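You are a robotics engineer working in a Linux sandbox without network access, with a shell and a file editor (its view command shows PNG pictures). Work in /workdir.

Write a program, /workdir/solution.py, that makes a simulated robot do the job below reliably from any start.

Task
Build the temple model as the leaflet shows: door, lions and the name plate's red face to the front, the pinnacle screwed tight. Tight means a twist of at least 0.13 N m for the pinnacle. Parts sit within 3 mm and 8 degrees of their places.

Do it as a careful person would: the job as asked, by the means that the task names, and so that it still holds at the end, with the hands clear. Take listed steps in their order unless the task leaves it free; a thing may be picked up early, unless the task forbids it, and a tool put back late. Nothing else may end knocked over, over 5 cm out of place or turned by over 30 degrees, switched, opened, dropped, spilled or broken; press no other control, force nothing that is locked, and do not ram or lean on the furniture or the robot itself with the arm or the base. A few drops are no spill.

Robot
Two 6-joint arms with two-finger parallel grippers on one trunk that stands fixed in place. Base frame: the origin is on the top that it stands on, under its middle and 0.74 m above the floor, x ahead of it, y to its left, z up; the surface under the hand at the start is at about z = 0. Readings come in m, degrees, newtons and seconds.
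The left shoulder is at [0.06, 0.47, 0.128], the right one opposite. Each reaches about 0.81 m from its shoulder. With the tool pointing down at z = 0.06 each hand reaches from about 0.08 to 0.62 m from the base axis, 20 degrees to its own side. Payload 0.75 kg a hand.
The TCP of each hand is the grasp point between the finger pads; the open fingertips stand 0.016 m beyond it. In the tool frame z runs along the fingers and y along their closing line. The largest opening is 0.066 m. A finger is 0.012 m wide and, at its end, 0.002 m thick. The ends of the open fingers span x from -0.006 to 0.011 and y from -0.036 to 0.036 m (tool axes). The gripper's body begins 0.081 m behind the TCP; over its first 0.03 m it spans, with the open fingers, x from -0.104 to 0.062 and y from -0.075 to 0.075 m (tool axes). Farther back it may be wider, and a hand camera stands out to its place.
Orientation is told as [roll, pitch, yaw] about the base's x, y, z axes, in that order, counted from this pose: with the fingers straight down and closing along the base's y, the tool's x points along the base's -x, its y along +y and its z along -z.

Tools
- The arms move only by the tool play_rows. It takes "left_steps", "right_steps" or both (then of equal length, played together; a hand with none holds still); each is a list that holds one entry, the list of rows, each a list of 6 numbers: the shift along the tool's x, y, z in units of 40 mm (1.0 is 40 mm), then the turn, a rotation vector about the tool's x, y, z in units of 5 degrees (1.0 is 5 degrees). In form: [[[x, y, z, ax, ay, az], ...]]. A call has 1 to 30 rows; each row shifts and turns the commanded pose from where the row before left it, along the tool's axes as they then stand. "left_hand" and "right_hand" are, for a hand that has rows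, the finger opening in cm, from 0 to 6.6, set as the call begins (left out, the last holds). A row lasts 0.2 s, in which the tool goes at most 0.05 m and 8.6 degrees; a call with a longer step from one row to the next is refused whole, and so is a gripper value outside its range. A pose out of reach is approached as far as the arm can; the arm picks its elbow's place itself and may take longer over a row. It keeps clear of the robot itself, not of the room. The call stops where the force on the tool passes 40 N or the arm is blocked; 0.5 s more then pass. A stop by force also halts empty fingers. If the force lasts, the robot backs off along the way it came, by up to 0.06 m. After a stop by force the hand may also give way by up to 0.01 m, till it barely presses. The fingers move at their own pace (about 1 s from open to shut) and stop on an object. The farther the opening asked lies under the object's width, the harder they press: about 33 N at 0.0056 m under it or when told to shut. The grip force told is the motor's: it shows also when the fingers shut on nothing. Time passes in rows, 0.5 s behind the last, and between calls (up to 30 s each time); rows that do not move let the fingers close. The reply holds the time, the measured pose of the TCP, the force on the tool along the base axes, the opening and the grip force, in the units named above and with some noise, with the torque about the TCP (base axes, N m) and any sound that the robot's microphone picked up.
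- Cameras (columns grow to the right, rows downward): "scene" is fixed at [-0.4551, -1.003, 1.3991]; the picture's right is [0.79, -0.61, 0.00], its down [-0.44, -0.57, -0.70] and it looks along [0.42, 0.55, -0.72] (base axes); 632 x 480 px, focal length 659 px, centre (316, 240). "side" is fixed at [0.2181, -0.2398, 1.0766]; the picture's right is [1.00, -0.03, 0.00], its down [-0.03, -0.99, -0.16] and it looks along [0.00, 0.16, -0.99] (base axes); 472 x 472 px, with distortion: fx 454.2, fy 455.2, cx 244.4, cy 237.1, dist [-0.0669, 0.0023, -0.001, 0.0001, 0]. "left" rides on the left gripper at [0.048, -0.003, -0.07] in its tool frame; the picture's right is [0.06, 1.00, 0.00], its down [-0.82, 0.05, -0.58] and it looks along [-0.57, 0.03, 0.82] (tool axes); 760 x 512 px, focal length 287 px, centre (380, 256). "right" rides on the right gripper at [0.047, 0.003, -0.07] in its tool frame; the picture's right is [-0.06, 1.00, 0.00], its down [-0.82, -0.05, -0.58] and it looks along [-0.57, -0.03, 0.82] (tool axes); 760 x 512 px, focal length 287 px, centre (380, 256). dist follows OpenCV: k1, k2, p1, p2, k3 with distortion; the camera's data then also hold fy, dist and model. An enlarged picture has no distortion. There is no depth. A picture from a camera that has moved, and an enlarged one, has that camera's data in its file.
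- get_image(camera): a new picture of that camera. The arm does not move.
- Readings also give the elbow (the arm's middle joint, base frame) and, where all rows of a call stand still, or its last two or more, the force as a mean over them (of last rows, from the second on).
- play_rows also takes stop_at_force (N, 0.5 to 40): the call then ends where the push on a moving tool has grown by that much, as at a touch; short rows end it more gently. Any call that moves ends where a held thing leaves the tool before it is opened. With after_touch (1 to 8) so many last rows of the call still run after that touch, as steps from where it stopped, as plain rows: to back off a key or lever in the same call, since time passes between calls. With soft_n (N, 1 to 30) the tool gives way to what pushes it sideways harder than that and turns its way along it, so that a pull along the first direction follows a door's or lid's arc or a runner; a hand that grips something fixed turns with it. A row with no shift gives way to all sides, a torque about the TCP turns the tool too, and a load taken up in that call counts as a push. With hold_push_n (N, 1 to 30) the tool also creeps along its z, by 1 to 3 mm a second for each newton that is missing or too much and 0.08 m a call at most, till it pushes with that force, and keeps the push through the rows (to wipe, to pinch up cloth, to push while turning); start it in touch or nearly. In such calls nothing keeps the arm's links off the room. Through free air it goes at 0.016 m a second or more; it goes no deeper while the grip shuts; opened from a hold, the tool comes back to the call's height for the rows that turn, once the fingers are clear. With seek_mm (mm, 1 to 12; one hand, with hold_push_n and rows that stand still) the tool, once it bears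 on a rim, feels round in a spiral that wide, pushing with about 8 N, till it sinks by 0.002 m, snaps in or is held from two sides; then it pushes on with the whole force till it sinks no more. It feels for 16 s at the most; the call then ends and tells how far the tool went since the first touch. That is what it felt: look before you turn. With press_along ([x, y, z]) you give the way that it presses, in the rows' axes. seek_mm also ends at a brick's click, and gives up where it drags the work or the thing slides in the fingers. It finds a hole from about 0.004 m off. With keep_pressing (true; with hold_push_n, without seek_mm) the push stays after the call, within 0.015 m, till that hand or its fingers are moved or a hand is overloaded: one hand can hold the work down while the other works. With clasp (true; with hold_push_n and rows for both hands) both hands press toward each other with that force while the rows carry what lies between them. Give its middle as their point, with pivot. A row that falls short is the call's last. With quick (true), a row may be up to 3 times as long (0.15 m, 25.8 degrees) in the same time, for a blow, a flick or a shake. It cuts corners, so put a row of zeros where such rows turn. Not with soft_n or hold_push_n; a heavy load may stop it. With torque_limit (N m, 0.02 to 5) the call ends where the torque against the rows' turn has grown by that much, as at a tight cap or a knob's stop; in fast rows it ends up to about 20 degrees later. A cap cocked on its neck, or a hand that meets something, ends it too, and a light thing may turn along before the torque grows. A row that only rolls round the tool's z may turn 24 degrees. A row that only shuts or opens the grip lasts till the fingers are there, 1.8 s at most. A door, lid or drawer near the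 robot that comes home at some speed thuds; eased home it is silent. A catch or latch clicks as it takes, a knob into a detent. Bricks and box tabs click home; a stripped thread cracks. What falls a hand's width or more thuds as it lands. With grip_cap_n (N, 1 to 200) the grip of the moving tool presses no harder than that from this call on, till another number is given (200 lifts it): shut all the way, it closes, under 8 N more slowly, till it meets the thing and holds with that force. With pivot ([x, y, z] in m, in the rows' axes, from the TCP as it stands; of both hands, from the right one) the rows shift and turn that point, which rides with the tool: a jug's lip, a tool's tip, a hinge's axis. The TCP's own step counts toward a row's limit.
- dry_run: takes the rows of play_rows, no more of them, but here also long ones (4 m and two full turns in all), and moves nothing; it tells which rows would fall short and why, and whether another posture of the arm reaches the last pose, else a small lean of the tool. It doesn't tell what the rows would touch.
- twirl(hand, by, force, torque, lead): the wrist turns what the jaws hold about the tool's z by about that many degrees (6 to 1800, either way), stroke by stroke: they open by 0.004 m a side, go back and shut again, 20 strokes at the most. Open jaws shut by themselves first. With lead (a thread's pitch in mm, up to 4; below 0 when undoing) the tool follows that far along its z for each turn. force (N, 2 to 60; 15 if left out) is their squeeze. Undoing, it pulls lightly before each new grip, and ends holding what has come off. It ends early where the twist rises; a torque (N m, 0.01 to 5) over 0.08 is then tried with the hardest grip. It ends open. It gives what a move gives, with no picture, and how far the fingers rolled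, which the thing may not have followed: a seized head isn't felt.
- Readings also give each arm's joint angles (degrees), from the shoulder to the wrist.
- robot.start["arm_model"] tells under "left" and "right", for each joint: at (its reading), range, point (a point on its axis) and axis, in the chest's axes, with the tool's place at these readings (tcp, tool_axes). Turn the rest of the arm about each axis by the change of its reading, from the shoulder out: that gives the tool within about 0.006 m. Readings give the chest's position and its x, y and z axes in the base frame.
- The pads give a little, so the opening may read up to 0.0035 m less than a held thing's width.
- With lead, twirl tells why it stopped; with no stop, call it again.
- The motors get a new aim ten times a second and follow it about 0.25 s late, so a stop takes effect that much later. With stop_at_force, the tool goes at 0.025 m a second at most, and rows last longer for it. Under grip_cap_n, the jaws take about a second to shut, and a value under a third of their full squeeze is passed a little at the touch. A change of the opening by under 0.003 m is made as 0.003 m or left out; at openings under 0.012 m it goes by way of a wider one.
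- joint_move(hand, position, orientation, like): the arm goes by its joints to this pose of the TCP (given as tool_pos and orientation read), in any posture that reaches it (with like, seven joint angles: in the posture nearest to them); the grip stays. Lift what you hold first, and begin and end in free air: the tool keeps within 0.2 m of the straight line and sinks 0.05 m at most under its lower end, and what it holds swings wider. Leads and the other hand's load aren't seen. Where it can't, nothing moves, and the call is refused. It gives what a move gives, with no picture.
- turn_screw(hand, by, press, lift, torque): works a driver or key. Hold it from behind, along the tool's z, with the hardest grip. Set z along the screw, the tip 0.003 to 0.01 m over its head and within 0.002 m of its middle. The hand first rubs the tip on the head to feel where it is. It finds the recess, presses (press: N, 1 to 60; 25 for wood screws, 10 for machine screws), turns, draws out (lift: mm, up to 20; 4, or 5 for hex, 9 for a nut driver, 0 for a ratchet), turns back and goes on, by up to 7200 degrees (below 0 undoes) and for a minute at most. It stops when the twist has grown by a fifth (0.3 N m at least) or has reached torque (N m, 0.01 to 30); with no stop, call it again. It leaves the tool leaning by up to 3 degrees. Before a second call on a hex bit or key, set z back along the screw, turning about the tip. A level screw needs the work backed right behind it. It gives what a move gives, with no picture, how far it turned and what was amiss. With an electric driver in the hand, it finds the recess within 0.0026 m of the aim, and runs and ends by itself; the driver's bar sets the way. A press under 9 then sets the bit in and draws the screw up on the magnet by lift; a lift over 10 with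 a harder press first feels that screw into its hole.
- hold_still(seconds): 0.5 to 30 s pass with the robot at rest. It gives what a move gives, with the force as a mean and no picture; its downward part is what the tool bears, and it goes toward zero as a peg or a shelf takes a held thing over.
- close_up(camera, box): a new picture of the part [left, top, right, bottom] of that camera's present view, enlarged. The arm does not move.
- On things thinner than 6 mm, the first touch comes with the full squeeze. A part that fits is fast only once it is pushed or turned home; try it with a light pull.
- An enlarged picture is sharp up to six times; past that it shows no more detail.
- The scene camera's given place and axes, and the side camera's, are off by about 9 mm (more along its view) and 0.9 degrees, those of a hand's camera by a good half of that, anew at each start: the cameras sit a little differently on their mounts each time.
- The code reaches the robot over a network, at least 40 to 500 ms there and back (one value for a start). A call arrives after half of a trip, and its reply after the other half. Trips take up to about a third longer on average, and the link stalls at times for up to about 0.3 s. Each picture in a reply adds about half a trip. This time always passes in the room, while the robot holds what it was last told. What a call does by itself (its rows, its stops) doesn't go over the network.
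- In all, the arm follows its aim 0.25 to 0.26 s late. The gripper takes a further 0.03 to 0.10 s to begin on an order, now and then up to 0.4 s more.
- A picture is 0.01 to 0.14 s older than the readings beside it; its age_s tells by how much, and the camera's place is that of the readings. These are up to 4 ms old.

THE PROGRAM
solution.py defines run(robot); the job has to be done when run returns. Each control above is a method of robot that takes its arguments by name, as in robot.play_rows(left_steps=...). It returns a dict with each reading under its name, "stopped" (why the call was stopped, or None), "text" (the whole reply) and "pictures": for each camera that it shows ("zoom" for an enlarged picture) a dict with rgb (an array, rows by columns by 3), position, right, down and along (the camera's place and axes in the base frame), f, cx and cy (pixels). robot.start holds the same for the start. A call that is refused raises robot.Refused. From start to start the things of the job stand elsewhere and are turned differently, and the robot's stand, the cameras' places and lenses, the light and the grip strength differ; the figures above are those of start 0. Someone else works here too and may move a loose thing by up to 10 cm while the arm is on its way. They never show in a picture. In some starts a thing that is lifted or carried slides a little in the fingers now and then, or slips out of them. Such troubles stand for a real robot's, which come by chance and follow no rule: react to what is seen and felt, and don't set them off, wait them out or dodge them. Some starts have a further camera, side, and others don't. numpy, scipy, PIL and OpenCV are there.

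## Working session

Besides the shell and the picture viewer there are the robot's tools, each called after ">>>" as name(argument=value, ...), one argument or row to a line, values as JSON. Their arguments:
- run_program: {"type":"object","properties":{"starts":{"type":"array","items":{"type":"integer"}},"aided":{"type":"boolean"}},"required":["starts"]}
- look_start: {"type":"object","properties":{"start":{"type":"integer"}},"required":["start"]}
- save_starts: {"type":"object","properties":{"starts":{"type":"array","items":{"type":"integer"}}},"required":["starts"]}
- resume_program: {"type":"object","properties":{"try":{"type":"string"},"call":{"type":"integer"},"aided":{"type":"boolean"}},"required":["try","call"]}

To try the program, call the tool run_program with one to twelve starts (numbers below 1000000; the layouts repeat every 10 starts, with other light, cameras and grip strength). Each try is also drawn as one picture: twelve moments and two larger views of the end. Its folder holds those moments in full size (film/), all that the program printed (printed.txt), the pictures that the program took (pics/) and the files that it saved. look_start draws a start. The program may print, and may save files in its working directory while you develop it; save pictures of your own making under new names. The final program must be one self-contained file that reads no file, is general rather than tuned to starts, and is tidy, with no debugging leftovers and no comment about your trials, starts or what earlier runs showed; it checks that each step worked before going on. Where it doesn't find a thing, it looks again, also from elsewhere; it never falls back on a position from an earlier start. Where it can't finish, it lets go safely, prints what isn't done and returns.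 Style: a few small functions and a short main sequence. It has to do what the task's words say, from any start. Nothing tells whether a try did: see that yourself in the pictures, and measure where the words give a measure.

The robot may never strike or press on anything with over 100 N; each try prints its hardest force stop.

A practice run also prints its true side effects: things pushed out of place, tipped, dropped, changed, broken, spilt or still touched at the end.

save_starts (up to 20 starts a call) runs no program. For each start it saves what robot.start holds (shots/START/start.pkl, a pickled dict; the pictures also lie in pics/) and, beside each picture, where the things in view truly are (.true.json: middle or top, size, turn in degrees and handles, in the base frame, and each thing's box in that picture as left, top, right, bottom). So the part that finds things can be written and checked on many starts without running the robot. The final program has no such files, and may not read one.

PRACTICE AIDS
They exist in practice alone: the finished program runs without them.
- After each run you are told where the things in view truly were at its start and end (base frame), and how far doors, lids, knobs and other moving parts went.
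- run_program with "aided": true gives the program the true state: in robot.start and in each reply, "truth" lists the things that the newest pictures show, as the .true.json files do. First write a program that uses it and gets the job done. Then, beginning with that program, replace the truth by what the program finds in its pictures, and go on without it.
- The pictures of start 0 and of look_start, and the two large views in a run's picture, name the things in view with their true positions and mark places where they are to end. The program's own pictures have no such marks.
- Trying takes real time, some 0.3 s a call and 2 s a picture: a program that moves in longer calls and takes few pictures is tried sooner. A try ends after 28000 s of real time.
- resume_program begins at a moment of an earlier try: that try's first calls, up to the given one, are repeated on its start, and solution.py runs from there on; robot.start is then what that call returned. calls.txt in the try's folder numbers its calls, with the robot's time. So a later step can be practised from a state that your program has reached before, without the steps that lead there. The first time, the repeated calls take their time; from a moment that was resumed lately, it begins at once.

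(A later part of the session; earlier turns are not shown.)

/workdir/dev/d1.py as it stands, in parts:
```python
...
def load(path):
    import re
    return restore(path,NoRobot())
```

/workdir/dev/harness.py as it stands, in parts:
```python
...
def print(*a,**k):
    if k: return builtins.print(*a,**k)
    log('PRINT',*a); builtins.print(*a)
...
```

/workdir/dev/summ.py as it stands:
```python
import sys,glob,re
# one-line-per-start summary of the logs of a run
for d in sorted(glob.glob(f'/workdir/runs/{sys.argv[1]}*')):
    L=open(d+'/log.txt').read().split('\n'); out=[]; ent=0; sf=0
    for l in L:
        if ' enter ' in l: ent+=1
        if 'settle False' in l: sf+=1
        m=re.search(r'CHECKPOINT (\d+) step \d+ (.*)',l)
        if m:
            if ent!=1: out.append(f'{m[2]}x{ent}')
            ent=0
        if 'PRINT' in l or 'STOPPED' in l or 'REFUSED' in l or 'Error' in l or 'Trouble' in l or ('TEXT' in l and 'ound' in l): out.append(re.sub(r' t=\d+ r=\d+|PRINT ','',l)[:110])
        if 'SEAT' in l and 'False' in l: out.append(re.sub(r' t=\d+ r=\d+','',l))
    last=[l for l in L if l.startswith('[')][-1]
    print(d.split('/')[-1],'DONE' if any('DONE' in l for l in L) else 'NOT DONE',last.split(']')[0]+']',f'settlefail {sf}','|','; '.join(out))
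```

>>> run_program(
  starts=[40,41,42,43,44,45,46,47,48,49],
  aided=true,
)

```text
start 40: the program ran to its end; ended at 1279 s after 707 calls; force stops 0; side effects: none; picture: runs/020_start40/film.png
truly, at the start (base frame, m): stair middle [0.176, 0.106, 0.025], turned -74.0 degrees; guardian lion middle [0.292, 0.137, 0.025], turned -24.0 degrees; guardian lion middle [0.174, 0.184, 0.025], turned -53.0 degrees; little stupa middle [0.524, 0.204, 0.025], turned -70.0 degrees; little stupa middle [0.075, 0.014, 0.025], turned 23.0 degrees; name plate middle [0.468, 0.092, 0.02], turned -97.0 degrees; ground storey middle [0.381, 0.11, 0.041], turned -17.0 degrees; large roof middle [0.182, -0.268, 0.015], turned -105.0 degrees; middle storey middle [0.304, 0.198, 0.03], turned -52.0 degrees; middle roof middle [0.403, -0.248, 0.013], turned -85.0 degrees; top storey middle [0.109, -0.064, 0.032], turned 96.0 degrees; small roof middle [0.365, -0.427, 0.013], turned 147.0 degrees; lotus ring middle [0.442, -0.16, 0.004], turned 136.0 degrees; pinnacle middle [0.264, -0.385, 0.02], turned -120.0 degrees; temple base middle [0.278, -0.05, 0.033], turned -90.0 degrees; slotted block middle [0.468, 0.092, 0.007], turned -97.0 degrees
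truly, at the end (base frame, m): stair middle [0.248, -0.052, 0.037], turned -90.0 degrees; guardian lion middle [0.214, -0.013, 0.037], turned -90.0 degrees; guardian lion middle [0.214, -0.09, 0.037], turned -90.0 degrees; little stupa middle [0.214, -0.134, 0.037], turned 180.0 degrees; little stupa middle [0.215, 0.031, 0.037], turned 90.0 degrees; name plate middle [0.178, -0.05, 0.029], turned -90.0 degrees; ground storey middle [0.315, -0.051, 0.095], turned -92.0 degrees; large roof middle [0.315, -0.051, 0.111], turned 178.0 degrees; middle storey middle [0.315, -0.051, 0.155], turned 91.0 degrees; middle roof middle [0.315, -0.051, 0.16], turned 180.0 degrees; top storey middle [0.315, -0.051, 0.205], turned 2.0 degrees; small roof middle [0.314, -0.051, 0.207], turned -180.0 degrees; lotus ring middle [0.314, -0.05, 0.224], turned 68.0 degrees; pinnacle middle [0.315, -0.051, 0.248], turned -131.0 degrees; hand bell middle [0.61, -0.62, 0.068], turned -125.0 degrees; timber offcut middle [0.61, 0.53, 0.018], turned -55.0 degrees

start 41: the program ran to its end; ended at 1228 s after 690 calls; force stops 0; side effects: none; picture: runs/020_start41/film.png
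truly, at the start (base frame, m): stair middle [0.326, 0.087, 0.025], turned -86.0 degrees; guardian lion middle [0.151, 0.063, 0.025], turned -149.0 degrees; guardian lion middle [0.256, 0.079, 0.025], turned -114.0 degrees; little stupa middle [0.479, 0.178, 0.025], turned -60.0 degrees; little stupa middle [0.491, 0.004, 0.025], turned -11.0 degrees; name plate middle [0.396, 0.136, 0.02], turned -107.0 degrees; ground storey middle [0.144, -0.125, 0.041], turned -5.0 degrees; large roof middle [0.254, -0.353, 0.015], turned 176.0 degrees; middle storey middle [0.403, 0.26, 0.03], turned 112.0 degrees; middle roof middle [0.391, -0.355, 0.013], turned -88.0 degrees; top storey middle [0.413, 0.048, 0.032], turned -62.0 degrees; small roof middle [0.553, -0.526, 0.013], turned 123.0 degrees; lotus ring middle [0.354, -0.47, 0.004], turned 103.0 degrees; pinnacle middle [0.303, -0.506, 0.009], turned 116.0 degrees; temple base middle [0.328, -0.15, 0.033], turned -90.0 degrees; leaflet middle [0.619, -0.23, 0.133], turned -90.0 degrees
truly, at the end (base frame, m): stair middle [0.299, -0.15, 0.037], turned -90.0 degrees; guardian lion middle [0.264, -0.188, 0.037], turned -90.0 degrees; guardian lion middle [0.264, -0.11, 0.037], turned -90.0 degrees; little stupa middle [0.264, -0.233, 0.037], turned 0.0 degrees; little stupa middle [0.264, -0.068, 0.037], turned -90.0 degrees; name plate middle [0.228, -0.151, 0.024], turned -90.0 degrees; ground storey middle [0.365, -0.15, 0.095], turned -93.0 degrees; large roof middle [0.365, -0.15, 0.111], turned 87.0 degrees; middle storey middle [0.365, -0.15, 0.155], turned 89.0 degrees; middle roof middle [0.366, -0.151, 0.16], turned -92.0 degrees; top storey middle [0.365, -0.15, 0.205], turned 1.0 degrees; small roof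 middle [0.365, -0.15, 0.207], turned 90.0 degrees; lotus ring middle [0.365, -0.151, 0.224], turned 86.0 degrees; pinnacle middle [0.365, -0.15, 0.248], turned -74.0 degrees; timber offcut middle [0.66, 0.43, 0.018], turned -55.0 degrees
the lion slipped out of the fingers
the small roof slipped out of the fingers

start 42: the program ran to its end; ended at 1223 s after 660 calls; force stops 0; side effects: none; picture: runs/020_start42/film.png
truly, at the start (base frame, m): stair middle [0.368, 0.041, 0.025], turned -83.0 degrees; guardian lion middle [0.171, 0.042, 0.025], turned -90.0 degrees; guardian lion middle [0.256, 0.142, 0.025], turned -122.0 degrees; little stupa middle [0.453, 0.117, 0.025], turned 179.0 degrees; little stupa middle [0.614, 0.089, 0.025], turned 4.0 degrees; name plate middle [0.519, 0.081, 0.02], turned -66.0 degrees; ground storey middle [0.061, -0.1, 0.041], turned -81.0 degrees; large roof middle [0.272, -0.354, 0.015], turned -88.0 degrees; middle storey middle [0.343, 0.196, 0.03], turned -107.0 degrees; middle roof middle [0.442, -0.325, 0.013], turned -91.0 degrees; top storey middle [0.061, 0.097, 0.032], turned -26.0 degrees; small roof middle [0.441, -0.46, 0.013], turned -45.0 degrees; lotus ring middle [0.088, -0.212, 0.004], turned 40.0 degrees; pinnacle middle [0.333, -0.512, 0.008], turned 55.0 degrees; timber offcut middle [0.66, 0.43, 0.018], turned -55.0 degrees; temple base middle [0.329, -0.15, 0.033], turned -90.0 degrees
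truly, at the end (base frame, m): stair middle [0.3, -0.149, 0.037], turned -90.0 degrees; guardian lion middle [0.265, -0.11, 0.037], turned -90.0 degrees; guardian lion middle [0.265, -0.188, 0.037], turned -90.0 degrees; little stupa middle [0.264, -0.067, 0.037], turned -90.0 degrees; little stupa middle [0.265, -0.233, 0.037], turned 90.0 degrees; name plate middle [0.228, -0.15, 0.024], turned -90.0 degrees; ground storey middle [0.366, -0.15, 0.095], turned -93.0 degrees; large roof middle [0.366, -0.15, 0.111], turned -93.0 degrees; middle storey middle [0.366, -0.15, 0.155], turned 178.0 degrees; middle roof middle [0.366, -0.151, 0.16], turned -93.0 degrees; top storey middle [0.366, -0.15, 0.205], turned -89.0 degrees; small roof middle [0.366, -0.15, 0.207], turned -90.0 degrees; lotus ring middle [0.366, -0.149, 0.224], turned 29.0 degrees; pinnacle middle [0.366, -0.15, 0.248], turned -81.0 degrees
the small roof is not where it was

start 43: the program ran to its end; ended at 1344 s after 683 calls; force stops 0; side effects: none; picture: runs/020_start43/film.png
truly, at the start (base frame, m): stair middle [0.126, -0.061, 0.025], turned -69.0 degrees; guardian lion middle [0.142, 0.003, 0.025], turned 26.0 degrees; guardian lion middle [0.221, 0.185, 0.025], turned 166.0 degrees; little stupa middle [0.534, 0.113, 0.025], turned -129.0 degrees; little stupa middle [0.504, 0.243, 0.025], turned -139.0 degrees; name plate middle [0.596, -0.007, 0.02], turned -77.0 degrees; ground storey middle [0.337, 0.035, 0.041], turned -95.0 degrees; large roof middle [0.28, -0.368, 0.015], turned -88.0 degrees; middle storey middle [0.237, 0.099, 0.03], turned -99.0 degrees; middle roof middle [0.442, -0.349, 0.013], turned -150.0 degrees; top storey middle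 [0.404, 0.085, 0.032], turned 112.0 degrees; small roof middle [0.462, -0.542, 0.013], turned -161.0 degrees; lotus ring middle [0.198, -0.461, 0.004], turned 92.0 degrees; pinnacle middle [0.126, -0.342, 0.02], turned -92.0 degrees; timber offcut middle [0.66, 0.43, 0.018], turned -55.0 degrees; temple base middle [0.328, -0.15, 0.033], turned -90.0 degrees
truly, at the end (base frame, m): stair middle [0.299, -0.15, 0.037], turned -90.0 degrees; guardian lion middle [0.264, -0.111, 0.037], turned -90.0 degrees; guardian lion middle [0.264, -0.189, 0.037], turned -90.0 degrees; little stupa middle [0.264, -0.068, 0.037], turned 180.0 degrees; little stupa middle [0.263, -0.233, 0.037], turned -90.0 degrees; name plate middle [0.228, -0.146, 0.029], turned -90.0 degrees; ground storey middle [0.365, -0.15, 0.095], turned -92.0 degrees; large roof middle [0.365, -0.15, 0.111], turned -92.0 degrees; middle storey middle [0.365, -0.15, 0.155], turned 92.0 degrees; middle roof middle [0.365, -0.15, 0.16], turned -179.0 degrees; top storey middle [0.365, -0.15, 0.205], turned 94.0 degrees; small roof middle [0.364, -0.15, 0.207], turned 180.0 degrees; lotus ring middle [0.364, -0.151, 0.224], turned -121.0 degrees; pinnacle middle [0.365, -0.15, 0.248], turned -10.0 degrees; timber offcut middle [0.66, 0.43, 0.018], turned -55.0 degrees
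the small roof is not where it was

start 44: the program ran to its end; ended at 462 s after 247 calls; force stops 0; side effects: none; picture: runs/020_start44/film.png
truly, at the start (base frame, m): stair middle [0.148, -0.046, 0.025], turned -118.0 degrees; guardian lion middle [0.353, 0.061, 0.025], turned -36.0 degrees; guardian lion middle [0.28, 0.138, 0.025], turned -110.0 degrees; little stupa middle [0.138, -0.169, 0.025], turned -134.0 degrees; little stupa middle [0.328, 0.177, 0.025], turned -75.0 degrees; name plate middle [0.524, 0.032, 0.02], turned -119.0 degrees; ground storey middle [0.407, 0.217, 0.041], turned -39.0 degrees; large roof middle [0.234, -0.364, 0.015], turned -96.0 degrees; middle storey middle [0.519, 0.141, 0.03], turned 123.0 degrees; middle roof middle [0.351, -0.599, 0.013], turned -96.0 degrees; top storey middle [0.232, 0.076, 0.032], turned -94.0 degrees; small roof middle [0.389, -0.358, 0.013], turned -15.0 degrees; lotus ring middle [0.465, -0.509, 0.004], turned -70.0 degrees; pinnacle middle [0.188, -0.509, 0.02], turned -123.0 degrees; temple base middle [0.328, -0.15, 0.033], turned -90.0 degrees; timber offcut middle [0.66, 0.43, 0.018], turned -55.0 degrees
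truly, at the end (base frame, m): stair middle [0.298, -0.15, 0.037], turned -90.0 degrees; guardian lion middle [0.264, -0.111, 0.037], turned -90.0 degrees; guardian lion middle [0.264, -0.188, 0.037], turned -90.0 degrees; little stupa middle [0.264, -0.066, 0.037], turned -90.0 degrees; little stupa middle [0.264, -0.233, 0.037], turned 1.0 degrees; name plate middle [0.524, 0.032, 0.02], turned -119.0 degrees; ground storey middle [0.407, 0.217, 0.041], turned -39.0 degrees; large roof middle [0.234, -0.364, 0.015], turned -96.0 degrees; middle storey middle [0.519, 0.141, 0.03], turned 123.0 degrees; middle roof middle [0.351, -0.599, 0.013], turned -96.0 degrees; top storey middle [0.232, 0.076, 0.032], turned -94.0 degrees; small roof middle [0.389, -0.358, 0.013], turned -15.0 degrees; lotus ring middle [0.465, -0.509, 0.004], turned -70.0 degrees; pinnacle middle [0.188, -0.509, 0.02], turned -123.0 degrees; timber offcut middle [0.66, 0.43, 0.018], turned -55.0 degrees
the name plate can't be taken where it is
the name plate can't be taken where it is
the name plate can't be taken where it is
the name plate can't be taken where it is
the name plate can't be taken where it is
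the name plate can't be taken where it is
the name plate can't be taken where it is
the name plate can't be taken where it is

start 45: the program ran to its end; ended at 1369 s after 683 calls; force stops 0; side effects: none; picture: runs/020_start45/film.png
truly, at the start (base frame, m): stair middle [0.139, -0.007, 0.025], turned -93.0 degrees; guardian lion middle [0.138, 0.105, 0.025], turned -85.0 degrees; guardian lion middle [0.331, 0.23, 0.025], turned 57.0 degrees; little stupa middle [0.153, -0.093, 0.025], turned 138.0 degrees; little stupa middle [0.253, 0.152, 0.025], turned 111.0 degrees; name plate middle [0.483, 0.122, 0.02], turned -73.0 degrees; ground storey middle [0.472, 0.238, 0.041], turned 139.0 degrees; large roof middle [0.28, -0.251, 0.015], turned -92.0 degrees; middle storey middle [0.408, 0.141, 0.03], turned 29.0 degrees; middle roof middle [0.425, -0.26, 0.013], turned -75.0 degrees; top storey middle [0.255, 0.247, 0.032], turned -140.0 degrees; small roof middle [0.143, -0.242, 0.013], turned -80.0 degrees; lotus ring middle [0.446, -0.441, 0.004], turned 106.0 degrees; pinnacle middle [0.146, -0.372, 0.02], turned -93.0 degrees; temple base middle [0.328, -0.05, 0.033], turned -90.0 degrees; slotted block middle [0.483, 0.122, 0.007], turned -73.0 degrees
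truly, at the end (base frame, m): stair middle [0.298, -0.049, 0.037], turned -90.0 degrees; guardian lion middle [0.264, -0.011, 0.037], turned -90.0 degrees; guardian lion middle [0.264, -0.089, 0.037], turned -90.0 degrees; little stupa middle [0.264, -0.133, 0.037], turned -180.0 degrees; little stupa middle [0.264, 0.034, 0.037], turned 180.0 degrees; name plate middle [0.23, -0.049, 0.024], turned -90.0 degrees; ground storey middle [0.365, -0.05, 0.095], turned -92.0 degrees; large roof middle [0.365, -0.05, 0.111], turned 88.0 degrees; middle storey middle [0.365, -0.05, 0.155], turned 89.0 degrees; middle roof middle [0.365, -0.05, 0.16], turned 89.0 degrees; top storey middle [0.365, -0.05, 0.205], turned 92.0 degrees; small roof middle [0.365, -0.05, 0.207], turned 1.0 degrees; lotus ring middle [0.365, -0.049, 0.224], turned -50.0 degrees; pinnacle middle [0.365, -0.05, 0.248], turned 44.0 degrees; timber offcut middle [0.66, 0.53, 0.018], turned -55.0 degrees; hand bell middle [0.66, -0.62, 0.068], turned -125.0 degrees

start 46: the program ran to its end; ended at 1348 s after 730 calls; force stops 0; side effects: none; picture: runs/020_start46/film.png
truly, at the start (base frame, m): stair middle [0.244, 0.015, 0.025], turned -89.0 degrees; guardian lion middle [0.361, 0.044, 0.025], turned -78.0 degrees; guardian lion middle [0.133, 0.073, 0.025], turned -130.0 degrees; little stupa middle [0.525, 0.209, 0.025], turned 100.0 degrees; little stupa middle [0.484, -0.052, 0.025], turned -101.0 degrees; name plate middle [0.526, 0.046, 0.02], turned -88.0 degrees; ground storey middle [0.497, 0.14, 0.041], turned -26.0 degrees; large roof middle [0.247, -0.372, 0.015], turned 92.0 degrees; middle storey middle [0.309, 0.207, 0.03], turned 164.0 degrees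; middle roof middle [0.407, -0.398, 0.013], turned -153.0 degrees; top storey middle [0.162, -0.099, 0.032], turned -120.0 degrees; small roof middle [0.294, -0.572, 0.013], turned -6.0 degrees; lotus ring middle [0.45, -0.514, 0.004], turned 35.0 degrees; pinnacle middle [0.204, -0.485, 0.02], turned -124.0 degrees; temple base middle [0.328, -0.15, 0.033], turned -90.0 degrees; slotted block middle [0.526, 0.046, 0.007], turned -88.0 degrees
truly, at the end (base frame, m): stair middle [0.298, -0.15, 0.037], turned -90.0 degrees; guardian lion middle [0.264, -0.111, 0.037], turned -90.0 degrees; guardian lion middle [0.265, -0.188, 0.037], turned -90.0 degrees; little stupa middle [0.265, -0.232, 0.037], turned 180.0 degrees; little stupa middle [0.264, -0.067, 0.037], turned 90.0 degrees; name plate middle [0.229, -0.15, 0.024], turned -90.0 degrees; ground storey middle [0.365, -0.15, 0.095], turned -93.0 degrees; large roof middle [0.366, -0.15, 0.111], turned 87.0 degrees; middle storey middle [0.365, -0.15, 0.155], turned 89.0 degrees; middle roof middle [0.365, -0.149, 0.16], turned 178.0 degrees; top storey middle [0.365, -0.149, 0.205], turned -179.0 degrees; small roof middle [0.364, -0.15, 0.207], turned -91.0 degrees; lotus ring middle [0.366, -0.15, 0.224], turned 32.0 degrees; pinnacle middle [0.365, -0.149, 0.248], turned 39.0 degrees
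the large roof is not where it was

start 47: the program ran to its end; ended at 1404 s after 690 calls; force stops 0; side effects: none; picture: runs/020_start47/film.png
truly, at the start (base frame, m): stair middle [0.257, 0.095, 0.025], turned -92.0 degrees; guardian lion middle [0.135, 0.075, 0.025], turned -103.0 degrees; guardian lion middle [0.347, 0.123, 0.025], turned -27.0 degrees; little stupa middle [0.416, 0.134, 0.025], turned 113.0 degrees; little stupa middle [0.298, 0.165, 0.025], turned 174.0 degrees; name plate middle [0.524, 0.177, 0.02], turned -94.0 degrees; ground storey middle [0.65, 0.172, 0.041], turned -15.0 degrees; large roof middle [0.05, -0.191, 0.015], turned 20.0 degrees; middle storey middle [0.06, 0.143, 0.03], turned -18.0 degrees; middle roof middle [0.271, -0.263, 0.013], turned 54.0 degrees; top storey middle [0.424, 0.257, 0.032], turned -108.0 degrees; small roof middle [0.404, -0.433, 0.013], turned 29.0 degrees; lotus ring middle [0.221, -0.431, 0.004], turned 125.0 degrees; pinnacle middle [0.274, -0.417, 0.02], turned -102.0 degrees; temple base middle [0.328, -0.05, 0.033], turned -90.0 degrees; slotted block middle [0.524, 0.177, 0.007], turned -94.0 degrees
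truly, at the end (base frame, m): stair middle [0.298, -0.05, 0.037], turned -90.0 degrees; guardian lion middle [0.264, -0.01, 0.037], turned -90.0 degrees; guardian lion middle [0.264, -0.089, 0.037], turned -90.0 degrees; little stupa middle [0.265, -0.133, 0.037], turned 0.0 degrees; little stupa middle [0.264, 0.033, 0.037], turned 180.0 degrees; name plate middle [0.228, -0.047, 0.029], turned -90.0 degrees; ground storey middle [0.365, -0.05, 0.095], turned -91.0 degrees; large roof middle [0.365, -0.05, 0.111], turned -92.0 degrees; middle storey middle [0.365, -0.05, 0.155], turned 2.0 degrees; middle roof middle [0.365, -0.05, 0.16], turned -179.0 degrees; top storey middle [0.365, -0.05, 0.205], turned 94.0 degrees; small roof middle [0.365, -0.05, 0.207], turned -180.0 degrees; lotus ring middle [0.364, -0.049, 0.224], turned -13.0 degrees; pinnacle middle [0.365, -0.05, 0.248], turned -139.0 degrees; hand bell middle [0.66, -0.62, 0.068], turned -125.0 degrees; timber offcut middle [0.66, 0.53, 0.018], turned -55.0 degrees

start 48: the program ran to its end; ended at 1227 s after 717 calls; force stops 0; side effects: none; picture: runs/020_start48/film.png
truly, at the start (base frame, m): stair middle [0.108, -0.09, 0.025], turned -71.0 degrees; guardian lion middle [0.186, 0.072, 0.025], turned -32.0 degrees; guardian lion middle [0.221, 0.186, 0.025], turned -140.0 degrees; little stupa middle [0.487, -0.101, 0.025], turned 125.0 degrees; little stupa middle [0.44, 0.13, 0.025], turned 36.0 degrees; name plate middle [0.405, 0.022, 0.02], turned -94.0 degrees; ground storey middle [0.325, 0.065, 0.041], turned -73.0 degrees; large roof middle [0.248, -0.341, 0.015], turned -87.0 degrees; middle storey middle [0.377, 0.163, 0.03], turned -128.0 degrees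; middle roof middle [0.45, -0.34, 0.013], turned -95.0 degrees; top storey middle [0.142, -0.008, 0.032], turned -54.0 degrees; small roof middle [0.428, -0.5, 0.013], turned 22.0 degrees; lotus ring middle [0.2, -0.472, 0.004], turned -95.0 degrees; pinnacle middle [0.338, -0.487, 0.02], turned -67.0 degrees; temple base middle [0.328, -0.15, 0.033], turned -90.0 degrees; timber offcut middle [0.66, 0.43, 0.018], turned -55.0 degrees
truly, at the end (base frame, m): stair middle [0.298, -0.15, 0.037], turned -90.0 degrees; guardian lion middle [0.265, -0.11, 0.037], turned -90.0 degrees; guardian lion middle [0.265, -0.189, 0.037], turned -90.0 degrees; little stupa middle [0.265, -0.066, 0.037], turned 0.0 degrees; little stupa middle [0.265, -0.232, 0.037], turned 90.0 degrees; name plate middle [0.228, -0.149, 0.028], turned -91.0 degrees; ground storey middle [0.365, -0.15, 0.095], turned -93.0 degrees; large roof middle [0.366, -0.15, 0.111], turned -93.0 degrees; middle storey middle [0.365, -0.15, 0.155], turned 178.0 degrees; middle roof middle [0.365, -0.15, 0.16], turned 177.0 degrees; top storey middle [0.365, -0.15, 0.205], turned -90.0 degrees; small roof middle [0.365, -0.149, 0.207], turned -1.0 degrees; lotus ring middle [0.364, -0.149, 0.224], turned 88.0 degrees; pinnacle middle [0.365, -0.15, 0.248], turned 94.0 degrees
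the turning was stopped: stopped in row 5 (right hand): the held thing left the tool; the commanded pose is now the measured one

start 49: the program ran to its end; ended at 1260 s after 718 calls; force stops 0; side effects: none; picture: runs/020_start49/film.png
truly, at the start (base frame, m): stair middle [0.279, 0.114, 0.025], turned -77.0 degrees; guardian lion middle [0.278, 0.171, 0.025], turned -51.0 degrees; guardian lion middle [0.164, 0.234, 0.025], turned -110.0 degrees; little stupa middle [0.396, 0.166, 0.025], turned -45.0 degrees; little stupa middle [0.49, 0.079, 0.025], turned -26.0 degrees; name plate middle [0.505, 0.168, 0.02], turned -100.0 degrees; ground storey middle [0.404, 0.236, 0.041], turned 159.0 degrees; large roof middle [0.272, -0.257, 0.015], turned -96.0 degrees; middle storey middle [0.126, 0.039, 0.03], turned 100.0 degrees; middle roof middle [0.432, -0.282, 0.013], turned -126.0 degrees; top storey middle [0.144, 0.157, 0.032], turned -144.0 degrees; small roof middle [0.342, -0.422, 0.013], turned -31.0 degrees; lotus ring middle [0.125, -0.336, 0.004], turned -61.0 degrees; pinnacle middle [0.232, -0.382, 0.008], turned -152.0 degrees; temple base middle [0.328, -0.05, 0.033], turned -90.0 degrees; slotted block middle [0.505, 0.168, 0.007], turned -100.0 degrees
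truly, at the end (base frame, m): stair middle [0.299, -0.05, 0.037], turned -90.0 degrees; guardian lion middle [0.264, -0.011, 0.037], turned -90.0 degrees; guardian lion middle [0.264, -0.089, 0.037], turned -90.0 degrees; little stupa middle [0.264, 0.032, 0.037], turned 180.0 degrees; little stupa middle [0.265, -0.133, 0.037], turned 0.0 degrees; name plate middle [0.228, -0.051, 0.024], turned -91.0 degrees; ground storey middle [0.365, -0.05, 0.095], turned -93.0 degrees; large roof middle [0.365, -0.05, 0.111], turned -93.0 degrees; middle storey middle [0.365, -0.05, 0.155], turned -1.0 degrees; middle roof middle [0.365, -0.05, 0.16], turned -92.0 degrees; top storey middle [0.365, -0.05, 0.205], turned 90.0 degrees; small roof middle [0.365, -0.051, 0.207], turned 90.0 degrees; lotus ring middle [0.365, -0.05, 0.224], turned 89.0 degrees; pinnacle middle [0.365, -0.05, 0.248], turned -120.0 degrees; timber offcut middle [0.66, 0.53, 0.018], turned -55.0 degrees; hand bell middle [0.66, -0.62, 0.068], turned -125.0 degrees
```

```bash
cd /workdir/dev; python summ.py 020 | cut -c1-700; grep -h -A3 '"name plate"' /workdir/shots/0/pics/000_scene.true.json | head -30; python - <<'EOF'
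import json
d=json.load(open('/workdir/shots/0/pics/000_scene.true.json'))
for t in (d if isinstance(d,list) else d['things']):
    print(t)
EOF
for s in 40 43 47 48 41; do sed -n '/CHECKPOINT.*step 4/,/CHECKPOINT.*step 5/p' /workdir/runs/020_start$s/log.txt | grep -v "grip\|front\|  go\|  measure" | cut -c1-150; done
```

```text
020_start40 DONE [707 t=1279 r=1906] settlefail 11 | stupax2; stupax5
020_start41 DONE [690 t=1228 r=1954] settlefail 3 | [129] STOPPED play_rows stopped in row 7 (right hand): the held thing left the tool; the commanded pose is now; [129] the lion slipped out of the fingers; lionx2; middle storeyx2; [467] STOPPED play_rows stopped in row 5 (right hand): the held thing left the tool; the commanded pose is now; [467] the small roof slipped out of the fingers
020_start42 DONE [660 t=1223 r=1911] settlefail 2 | lionx2; [408] the small roof is not where it was
020_start43 DONE [683 t=1344 r=2070] settlefail 3 | [258] SEAT name plate False [-0.59 -3.58 -0.08 -0.01 -0.02 -0.05]; name platex4; [439] the small roof is not where it was
020_start44 NOT DONE [247 t=462 r=620] settlefail 2 | [246] the name plate can't be taken where it is; [246] the name plate can't be taken where it is; [246] the name plate can't be taken where it is; [246] the name plate can't be taken where it is; [246] the name plate can't be taken where it is; [246] the name plate can't be taken where it is; [246] the name plate can't be taken where it is; [246] the name plate can't be taken where it is;     raise Trouble('the %s is not in its place' % kind.name); <run_path>.Trouble: the name plate is not in its place
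020_start45 DONE [683 t=1368 r=2184] settlefail 6 | top storeyx2; small roofx2
020_start46 DONE [730 t=1348 r=2126] settlefail 22 | [303] the large roof is not where it was; pinnaclex7
020_start47 DONE [690 t=1403 r=2203] settlefail 10 | stupax2
020_start48 DONE [717 t=1227 r=1981] settlefail 9 | stupax3; [688] STOPPED play_rows stopped in row 5 (right hand): the held thing left the tool; the commanded pose is now; [693] the turning was stopped: stopped in row 5 (right hand): the held thing left the tool; the commanded pose
020_start49 DONE [718 t=1260 r=2094] settlefail 7 | top storeyx2
{"time_s": 0.0, "things": [{"name": "stair", "centre": [0.176, 0.106, 0.025], "size": [0.026, 0.047, 0.049], "yaw": -74.0, "tilt": 0, "foot_top_z": [0.0, 0.049], "box": [245, 250, 263, 275]}, {"name": "guardian lion", "centre": [0.292, 0.137, 0.025], "size": [0.022, 0.022, 0.05], "yaw": -24.0, "tilt": 0, "foot_top_z": [0.0, 0.05], "box": [276, 233, 285, 248]}, {"name": "guardian lion", "centre": [0.174, 0.184, 0.025], "size": [0.022, 0.022, 0.05], "yaw": -53.0, "tilt": 0, "foot_top_z": [0.0, 0.05], "box": [233, 241, 243, 256]}, {"name": "little stupa", "centre": [0.524, 0.204, 0.025], "size": [0.022, 0.022, 0.05], "yaw": -70.0, "tilt": 0, "foot_top_z": [0.0, 0.05], "box": [324, 191, 331, 205]}, {"name": "little stupa", "centre": [0.075, 0.014, 0.025], "size": [0.022, 0.022, 0.05], "yaw": 23.0, "tilt": 0, "foot_top_z": [0.0, 0.05], "box": [235, 294, 247, 309]}, {"name": "name plate", "centre": [0.468, 0.092, 0.02], "size": [0.08, 0.003, 0.03], "yaw": -97.0, "tilt": 0, "foot_top_z": [0.005, 0.035]}, {"name": "ground storey", "centre": [0.381, 0.11, 0.041], "size": [0.054, 0.054, 0.082], "yaw": -17.0, "tilt": 0, "foot_top_z": [0.0, 0.082], "box": [299, 215, 322, 246]}, {"name": "large roof",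 "centre": [0.182, -0.268, 0.015], "size": [0.125, 0.125, 0.029], "yaw": -105.0, "tilt": 0, "foot_top_z": [0.0, 0.029], "box": [305, 329, 369, 382]}, {"name": "middle storey", "centre": [0.304, 0.198, 0.03], "size": [0.042, 0.042, 0.059], "yaw": -52.0, "tilt": 0, "foot_top_z": [0.0, 0.059], "box": [263, 216, 281, 238]}, {"name": "middle roof", "centre": [0.403, -0.248, 0.013], "size": [0.1, 0.1, 0.026], "yaw": -85.0, "tilt": 0, "foot_top_z": [0.0, 0.026], "box": [373, 289, 422, 330]}, {"name": "top storey", "centre": [0.109, -0.064, 0.032], "size": [0.032, 0.032, 0.064], "yaw": 96.0, "tilt": 0, "foot_top_z": [0.0, 0.064], "box": [259, 302, 276, 324]}, {"name": "small roof", "centre": [0.365, -0.427, 0.013], "size": [0.076, 0.076, 0.025], "yaw": 147.0, "tilt": 0, "foot_top_z": [0.0, 0.025], "box": [414, 346, 450, 374]}, {"name": "lotus ring", "centre": [0.442, -0.16, 0.004], "size": [0.025, 0.024, 0.008], "yaw": 136.0, "tilt": 0, "foot_top_z": [0.0, 0.008], "box": [384, 278, 390, 286]}, {"name": "pinnacle", "centre": [0.264, -0.385, 0.02], "size": [0.024, 0.024, 0.04], "yaw": -120.0, "tilt": 0, "foot_top_z": [0.0, 0.04], "box": [386, 360, 396, 373]}, {"name": "temple base", "centre": [0.278, -0.05, 0.033], "size": [0.216, 0.233, 0.065], "yaw": -90.0, "tilt": 0, "foot_top_z": [0.0, 0.065], "box": [259, 241, 341, 330]}, {"name": "slotted block", "centre": [0.468, 0.092, 0.007], "size": [0.06, 0.036, 0.014], "yaw": -97.0, "tilt": 0, "foot_top_z": [0.0, 0.014], "box": [327, 221, 347, 237]}]}
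{'name': 'stair', 'centre': [0.176, 0.106, 0.025], 'size': [0.026, 0.047, 0.049], 'yaw': -74.0, 'tilt': 0, 'foot_top_z': [0.0, 0.049], 'box': [245, 250, 263, 275]}
{'name': 'guardian lion', 'centre': [0.292, 0.137, 0.025], 'size': [0.022, 0.022, 0.05], 'yaw': -24.0, 'tilt': 0, 'foot_top_z': [0.0, 0.05], 'box': [276, 233, 285, 248]}
{'name': 'guardian lion', 'centre': [0.174, 0.184, 0.025], 'size': [0.022, 0.022, 0.05], 'yaw': -53.0, 'tilt': 0, 'foot_top_z': [0.0, 0.05], 'box': [233, 241, 243, 256]}
{'name': 'little stupa', 'centre': [0.524, 0.204, 0.025], 'size': [0.022, 0.022, 0.05], 'yaw': -70.0, 'tilt': 0, 'foot_top_z': [0.0, 0.05], 'box': [324, 191, 331, 205]}
{'name': 'little stupa', 'centre': [0.075, 0.014, 0.025], 'size': [0.022, 0.022, 0.05], 'yaw': 23.0, 'tilt': 0, 'foot_top_z': [0.0, 0.05], 'box': [235, 294, 247, 309]}
{'name': 'name plate', 'centre': [0.468, 0.092, 0.02], 'size': [0.08, 0.003, 0.03], 'yaw': -97.0, 'tilt': 0, 'foot_top_z': [0.005, 0.035]}
{'name': 'ground storey', 'centre': [0.381, 0.11, 0.041], 'size': [0.054, 0.054, 0.082], 'yaw': -17.0, 'tilt': 0, 'foot_top_z': [0.0, 0.082], 'box': [299, 215, 322, 246]}
{'name': 'large roof', 'centre': [0.182, -0.268, 0.015], 'size': [0.125, 0.125, 0.029], 'yaw': -105.0, 'tilt': 0, 'foot_top_z': [0.0, 0.029], 'box': [305, 329, 369, 382]}
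{'name': 'middle storey', 'centre': [0.304, 0.198, 0.03], 'size': [0.042, 0.042, 0.059], 'yaw': -52.0, 'tilt': 0, 'foot_top_z': [0.0, 0.059], 'box': [263, 216, 281, 238]}
{'name': 'middle roof', 'centre': [0.403, -0.248, 0.013], 'size': [0.1, 0.1, 0.026], 'yaw': -85.0, 'tilt': 0, 'foot_top_z': [0.0, 0.026], 'box': [373, 289, 422, 330]}
{'name': 'top storey', 'centre': [0.109, -0.064, 0.032], 'size': [0.032, 0.032, 0.064], 'yaw': 96.0, 'tilt': 0, 'foot_top_z': [0.0, 0.064], 'box': [259, 302, 276, 324]}
{'name': 'small roof', 'centre': [0.365, -0.427, 0.013], 'size': [0.076, 0.076, 0.025], 'yaw': 147.0, 'tilt': 0, 'foot_top_z': [0.0, 0.025], 'box': [414, 346, 450, 374]}
{'name': 'lotus ring', 'centre': [0.442, -0.16, 0.004], 'size': [0.025, 0.024, 0.008], 'yaw': 136.0, 'tilt': 0, 'foot_top_z': [0.0, 0.008], 'box': [384, 278, 390, 286]}
{'name': 'pinnacle', 'centre': [0.264, -0.385, 0.02], 'size': [0.024, 0.024, 0.04], 'yaw': -120.0, 'tilt': 0, 'foot_top_z': [0.0, 0.04], 'box': [386, 360, 396, 373]}
{'name': 'temple base', 'centre': [0.278, -0.05, 0.033], 'size': [0.216, 0.233, 0.065], 'yaw': -90.0, 'tilt': 0, 'foot_top_z': [0.0, 0.065], 'box': [259, 241, 341, 330]}
{'name': 'slotted block', 'centre': [0.468, 0.092, 0.007], 'size': [0.06, 0.036, 0.014], 'yaw': -97.0, 'tilt': 0, 'foot_top_z': [0.0, 0.014], 'box': [327, 221, 347, 237]}
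[301 t=541 r=675] CHECKPOINT 301 step 4 stupa
[304 t=548 r=680] PLAN name plate [469.  93.   5.] ('left', 'lean', 0, array([178., -48.,  11.]), True)
[306 t=552 r=684]   fit 89 measure name_plate left m=0.85 [-0.08  0.03 -0.37 -0.28 -0.78  1.21]
[308 t=556 r=687]   settle True 1 [ 0.09  0.19 -0.53 -0.12 -0.64  0.2 ]
[313 t=563 r=691]   settle True 4 [-0.23  0.05 -1.07 -0.02 -0.24 -0.14]
[315 t=564 r=693]   fit 90 look_at_load name_plate left m=0.80 s=0.88 [-0.43 -0.34  0.    0.16  0.71  0.25]
[315 t=564 r=693]   fit 91 look_at_load name_plate left m=0.67 [-0.37 -0.16 -0.16 -0.26 -0.71  0.  ]
[315 t=564 r=693]   LOAD name plate [-0.43 -0.34  0.    0.16  0.71  0.25]
[318 t=571 r=702]   fit 92 look_at_load name_plate left m=0.86 s=0.82 [ 0.03 -0.07  0.22  0.27  0.35  0.02]
[318 t=571 r=702]   fit 93 look_at_load name_plate left m=0.86 [-0.02 -0.01  0.21  0.38  0.33 -0.09]
[318 t=571 r=702]   LOAD name plate [ 0.03 -0.07  0.22  0.27  0.35  0.02]
[319 t=571 r=703]   fit 94 measure base left m=0.53 [ 0.64 -0.88 -0.16  0.05 -0.19 -0.02]
[319 t=571 r=704]   fit 95 measure base left m=0.57 s=0.54 [ 1.16 -0.05  1.06  0.94 -1.11  0.53]
[321 t=576 r=709]   settle True 1 [-0.19 -0.03  0.86  0.35  0.12 -0.1 ]
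[323 t=579 r=714]  enter [ 0.04 -1.89 -4.54 -1.14 -0.33  0.03] F [-1.2, 2.8, 12.1]
[324 t=580 r=716]  down [-0.16 -1.81  1.53 -1.02 -0.13 -0.16] [-3.5, 14.0, 4.7]
[328 t=584 r=723]   fit 96 measure name_plate left m=0.83 [-0.82  1.28 -0.94  0.43  2.42 -0.26]
[328 t=584 r=723] SEAT name plate True [-0.16  0.83 -0.14  0.01  0.61 -0.31]
[328 t=584 r=723] CHECKPOINT 328 step 5 name plate
[211 t=441 r=578] CHECKPOINT 211 step 4 stupa
[212 t=443 r=580] PLAN name plate [591.  -7.   5.] ('left', 'lean', 52, array([ 105., -182.,    0.]), False)
[215 t=454 r=588]   fit 85 measure name_plate left m=0.73 [ 0.41 -0.28 -0.57 -0.5   0.18 -0.2 ]
[221 t=464 r=595]   settle True 4 [-0.07  0.13 -1.24  0.87 -0.09 -0.39]
[223 t=465 r=597]   fit 86 look_at_load name_plate left m=0.66 s=0.91 [ 0.26 -0.83 -0.01 -0.05 -0.15  1.12]
[223 t=465 r=597]   fit 87 look_at_load name_plate left m=0.57 [ 1.28 -1.56 -0.31 -2.03  0.05  0.78]
[223 t=465 r=597]   LOAD name plate [ 0.26 -0.83 -0.01 -0.05 -0.15  1.12]
[226 t=474 r=608]   fit 88 look_at_load name_plate left m=0.58 s=0.92 [ 0.21  0.28  0.08  0.11 -0.03  0.4 ]
[226 t=474 r=608]   fit 89 look_at_load name_plate left m=0.58 [ 0.9   1.5  -0.58  1.55 -0.94  0.31]
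[226 t=474 r=608]   LOAD name plate [ 0.21  0.28  0.08  0.11 -0.03  0.4 ]
[231 t=483 r=617] PLAN name plate [ 104. -183.    0.] ('right', 'lean', 0, array([ 223., -150.,   11.]), True)
[235 t=496 r=626]   fit 90 measure name_plate right m=0.83 [ 0.89  0.7  -0.67 -0.29 -1.31 -0.05]
[239 t=502 r=631]   fit 91 look_at_load name_plate right m=0.67 s=0.85 [ 0.53 -0.11 -0.01 -1.06 -1.92 -0.18]
[239 t=502 r=631]   fit 92 look_at_load name_plate right m=0.88 [ 1.21 -0.42 -0.2  -0.63 -2.34  0.02]
[239 t=502 r=631]   SLID name plate [  0.72  -1.24 -13.2   -0.63  -2.34   0.02]
[242 t=508 r=638]   fit 93 look_at_load name_plate right m=0.69 s=0.98 [ 0.11 -0.03  0.   -0.06 -0.23  0.07]
[242 t=508 r=638]   fit 94 look_at_load name_plate right m=0.85 [ 0.13  0.25 -0.18  0.21 -0.56  0.28]
[242 t=508 r=638]   SLID name plate [ 0.22  0.64  1.8   4.21 -0.53  0.13]
[243 t=508 r=639]   fit 95 measure base right m=0.60 [ 0.34 -0.16 -0.18  0.21  0.07 -0.01]
[243 t=508 r=640]   fit 96 measure base right m=0.60 s=0.67 [ 0.34 -0.16 -0.18  0.21  0.07 -0.01]
[252 t=523 r=655]   settle True 8 [-0.25 -0.12 -0.6   0.17  0.07  0.06]
[253 t=525 r=657]  enter [-0.09 -0.63 -7.24 -0.6   0.22 -0.06] F [1.2, 1.4, 8.2]
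[254 t=527 r=660]  down [ 1.16  0.02 -4.32  0.22 -0.13 -0.1 ] [3.2, 4.4, 2.0]
[258 t=531 r=665]   fit 97 measure name_plate right m=0.66 [-0.36  0.13  0.08 -0.01 -0.46 -0.06]
[258 t=531 r=665]   fit 98 measure name_plate right m=0.83 s=1.14 [ 1.12 -0.16 -0.08 -0.01 -0.02 -0.05]
[258 t=531 r=665] SEAT name plate False [-0.59 -3.58 -0.08 -0.01 -0.02 -0.05]
[259 t=533 r=667] PLAN name plate [ 223. -153.   11.] ('right', 'lean', 0, array([ 224., -150.,   11.]), True)
[261 t=535 r=669]   fit 99 measure name_plate right m=0.83 [-0.04  0.42  0.35  0.08  1.05  0.04]
[264 t=541 r=673]   settle True 1 [-0.4  -0.29 -0.02 -0.19  0.44 -0.01]
[266 t=543 r=675]   fit 100 look_at_load name_plate right m=0.83 s=0.84 [-0.66  0.28  0.01 -0.08  0.9   0.32]
[266 t=543 r=675]   fit 101 look_at_load name_plate right m=0.87 [ 0.01  0.22  0.08 -0.03  0.14  0.14]
[266 t=543 r=675]   LOAD name plate [-0.66  0.28  0.01 -0.08  0.9   0.32]
[269 t=547 r=681]   fit 102 look_at_load name_plate right m=0.79 s=0.85 [ 0.7  -0.44 -0.16 -0.06 -1.16 -0.07]
[269 t=547 r=681]   fit 103 look_at_load name_plate right m=0.77 [ 1.13  0.06 -0.01 -0.02 -1.23 -0.35]
[269 t=547 r=681]   LOAD name plate [ 0.7  -0.44 -0.16 -0.06 -1.16 -0.07]
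[270 t=547 r=683]   fit 104 measure base right m=0.58 [ 0.11  0.   -0.06  0.17 -0.07 -0.01]
[270 t=547 r=684]   fit 105 measure base right m=0.58 s=0.65 [ 0.11  0.   -0.06  0.17 -0.07 -0.01]
[281 t=565 r=704]   settle False 10 [ 0.13 -1.06 -0.01  1.02  1.06 -0.1 ]
[283 t=568 r=709]  enter [ 0.56  0.5  -2.33 -1.15 -1.07 -0.06] F [-0.9, -4.2, 23.8]
[285 t=571 r=713]   fit 106 look_at_load name_plate right m=0.78 s=0.84 [ 0.06  0.03 -0.01  0.14 -0.26 -0.26]
[285 t=571 r=713]   fit 107 look_at_load name_plate right m=0.76 [ 0.08  0.18  0.01 -0.33 -0.12 -0.1 ]
[285 t=571 r=713]   LOAD name plate [ 0.06  0.03 -0.01  0.14 -0.26 -0.26]
[288 t=576 r=720]   settle True 2 [0.25 0.49 0.94 0.63 0.07 0.11]
[290 t=579 r=726]  enter [ 0.2   0.   -2.36 -0.15 -0.25 -0.17] F [-0.2, -1.2, 22.1]
[292 t=581 r=730]   fit 108 look_at_load name_plate right m=0.78 s=0.87 [-0.32 -0.36  0.02 -0.62  0.36 -0.09]
[292 t=581 r=730]   fit 109 look_at_load name_plate right m=0.82 [-0.17  0.76  0.17  0.57  0.67 -0.08]
[292 t=581 r=730]   SLID name plate [-0.17 -1.23 -3.84  0.57  0.67 -0.08]
[298 t=590 r=742]   settle True 5 [ 0.24 -0.07  0.41  0.14  0.05  0.13]
[299 t=592 r=745]  enter [-0.4  -0.89 -5.51 -0.37 -0.05 -0.09] F [2.7, 0.7, 5.6]
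[300 t=594 r=749]  down [-0.41 -0.6  -0.19  0.04 -0.22  0.13] [-0.2, 0.0, 16.3]
[304 t=598 r=757]   fit 110 measure name_plate right m=0.83 [-1.37 -0.92  0.27  0.17  2.58 -0.06]
[304 t=598 r=757] SEAT name plate True [-0.49 -0.64  0.07  0.06  0.6  -0.05]
[304 t=598 r=757] CHECKPOINT 304 step 5 name plate
[209 t=430 r=595] CHECKPOINT 209 step 4 stupa
[210 t=432 r=597] PLAN name plate [528. 176.   5.] ('left', 'lean', 0, array([231., -52.,  11.]), True)
[212 t=437 r=600]   fit 80 measure name_plate left m=0.80 [ 0.14 -0.9  -0.06 -0.26 -0.57  0.54]
[215 t=443 r=604]   settle True 2 [ 0.09 -0.27 -1.05  0.55 -0.13 -0.07]
[218 t=446 r=608]   fit 81 look_at_load name_plate left m=0.76 s=0.93 [ 0.21 -0.03 -0.01  0.15  0.15  0.65]
[218 t=446 r=608]   fit 82 look_at_load name_plate left m=0.72 [-0.05 -0.54 -0.06  0.23  0.58  0.27]
[218 t=446 r=608]   LOAD name plate [ 0.21 -0.03 -0.01  0.14  0.15  0.65]
[221 t=454 r=618]   fit 83 look_at_load name_plate left m=0.72 s=1.02 [ 0.06 -0.13 -0.33 -0.35 -0.22 -0.36]
[221 t=454 r=618]   fit 84 look_at_load name_plate left m=0.84 [ 0.5  -0.48  0.61 -0.55 -0.54 -0.73]
[221 t=454 r=618]   SLID name plate [  0.44  -7.69  -8.76 -12.55  -0.32  -0.82]
[222 t=454 r=620]   fit 85 measure base left m=0.52 [ 0.14  0.39 -0.28  0.07 -0.12 -0.14]
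[222 t=454 r=620]   fit 86 measure base left m=0.52 s=0.66 [ 0.14  0.39 -0.28  0.07 -0.12 -0.14]
[226 t=463 r=629]   settle False 3 [ 1.   -1.68  0.65  0.58 -0.36 -0.06]
[228 t=467 r=635]  enter [-1.54  3.88 -3.78 -1.45  0.2   0.29] F [6.3, -23.9, 5.7]
[229 t=469 r=637]  down [ 0.28  1.44 -5.55  0.27  0.01  0.  ] [-5.0, 18.7, -0.5]
[233 t=474 r=644]   fit 87 measure name_plate left m=0.79 [ 0.81  1.03 -0.03  0.07 -0.84  0.13]
[233 t=474 r=644] SEAT name plate True [ 0.5   0.67 -0.02 -0.06 -0.23  0.2 ]
[233 t=474 r=644] CHECKPOINT 233 step 5 name plate
[262 t=460 r=613] CHECKPOINT 262 step 4 stupa
[263 t=461 r=614] PLAN name plate [408.  21.   5.] ('right', 'lean', 10, array([ 230., -151.,   11.]), True)
[266 t=469 r=620]   fit 98 measure name_plate right m=0.83 [ 0.07 -0.35 -1.38  0.37 -0.12  0.75]
[277 t=484 r=630]   settle False 10 [-0.42  0.57 -0.9  -1.09 -0.66 -0.12]
[279 t=487 r=632]   settle True 1 [ 0.27  0.53  0.47 -0.04 -0.41  0.04]
[281 t=488 r=634]   fit 99 look_at_load name_plate right m=0.85 s=1.09 [ 0.29 -0.28 -0.    0.03  0.58  0.  ]
[281 t=488 r=634]   fit 100 look_at_load name_plate right m=0.90 [ 0.44  0.56 -0.32  0.79  0.03  0.68]
[281 t=488 r=634]   SLID name plate [  0.16  -2.97  -3.52 -13.18   0.99   0.76]
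[284 t=494 r=644]   fit 101 look_at_load name_plate right m=0.88 s=1.14 [ 0.06  0.16 -0.03  0.25 -0.04 -0.03]
[284 t=494 r=644]   fit 102 look_at_load name_plate right m=0.84 [-0.29  0.18  0.23 -0.03 -0.22 -0.83]
[284 t=494 r=644]   LOAD name plate [ 0.06  0.16 -0.03  0.25 -0.04 -0.03]
[285 t=494 r=645]   fit 103 measure base right m=0.59 [ 0.13 -0.09 -0.07 -0.18  0.17 -0.11]
[285 t=494 r=646]   fit 104 measure base right m=0.59 s=0.48 [ 0.13 -0.09 -0.07 -0.18  0.17 -0.11]
[287 t=499 r=651]   settle True 1 [0.38 0.65 1.41 0.1  0.01 0.01]
[288 t=500 r=653]  enter [ 0.79 -0.3  -4.2   0.03 -0.04 -0.23] F [1.2, -0.2, 8.4]
[289 t=502 r=656]  down [ 0.83  2.42 -1.07  0.58 -0.46 -0.2 ] [0.5, -1.4, 11.8]
[293 t=506 r=662]   fit 105 measure name_plate right m=0.90 [-0.04  0.04 -0.06  0.04 -0.08 -0.35]
[293 t=506 r=662] SEAT name plate True [-0.05  0.03  0.    0.   -0.02 -0.34]
[293 t=506 r=662] CHECKPOINT 293 step 5 name plate
[283 t=514 r=698] CHECKPOINT 283 step 4 stupa
[284 t=515 r=699] PLAN name plate [391. 135.   5.] ('left', 'lean', 25, array([ 223., -151.,   11.]), True)
[287 t=525 r=706]   fit 103 measure name_plate left m=0.72 [-0.06 -0.27 -0.2   0.11  0.72 -0.26]
[290 t=530 r=710]   settle True 1 [-0.31 -0.25  0.48 -0.03  0.01 -0.02]
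[292 t=531 r=712]   fit 104 look_at_load name_plate left m=0.59 s=0.87 [ 0.17  0.23  0.09  0.29  1.24 -0.06]
[292 t=531 r=713]   fit 105 look_at_load name_plate left m=0.54 [-0.08 -0.14  0.26 -0.39  0.69  0.34]
[292 t=531 r=713]   LOAD name plate [ 0.17  0.23  0.09  0.29  1.25 -0.06]
[295 t=538 r=724]   fit 106 look_at_load name_plate left m=0.75 s=0.90 [ 0.19 -0.1  -0.11 -0.35 -0.26  0.06]
[295 t=538 r=724]   fit 107 look_at_load name_plate left m=0.70 [ 0.6  -0.32  0.32 -0.68 -0.25  0.55]
[295 t=538 r=724]   LOAD name plate [ 0.19 -0.1  -0.11 -0.35 -0.26  0.06]
[296 t=538 r=725]   fit 108 measure base left m=0.50 [-0.09  0.15 -0.13 -0.51  0.14 -0.12]
[296 t=538 r=726]   fit 109 measure base left m=0.55 s=0.54 [-0.18  0.97  0.82 -0.14  0.29 -0.24]
[298 t=542 r=730]   settle True 1 [-0.14 -0.19  1.22 -0.28 -0.25  0.24]
[299 t=543 r=732]  enter [-0.39 -0.06 -8.14  0.12  0.38 -0.48] F [0.1, -2.0, 4.6]
[300 t=544 r=734]  down [-0.28 -0.5  -2.49 -0.39 -0.06 -0.05] [6.2, -19.4, -1.2]
[304 t=548 r=740]   fit 110 measure name_plate left m=0.72 [ 0.86  0.13  0.11 -0.51 -0.5   0.28]
[304 t=548 r=740] SEAT name plate True [ 0.55  0.28 -0.04 -0.06 -0.11  0.33]
[304 t=548 r=740] CHECKPOINT 304 step 5 name plate
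```

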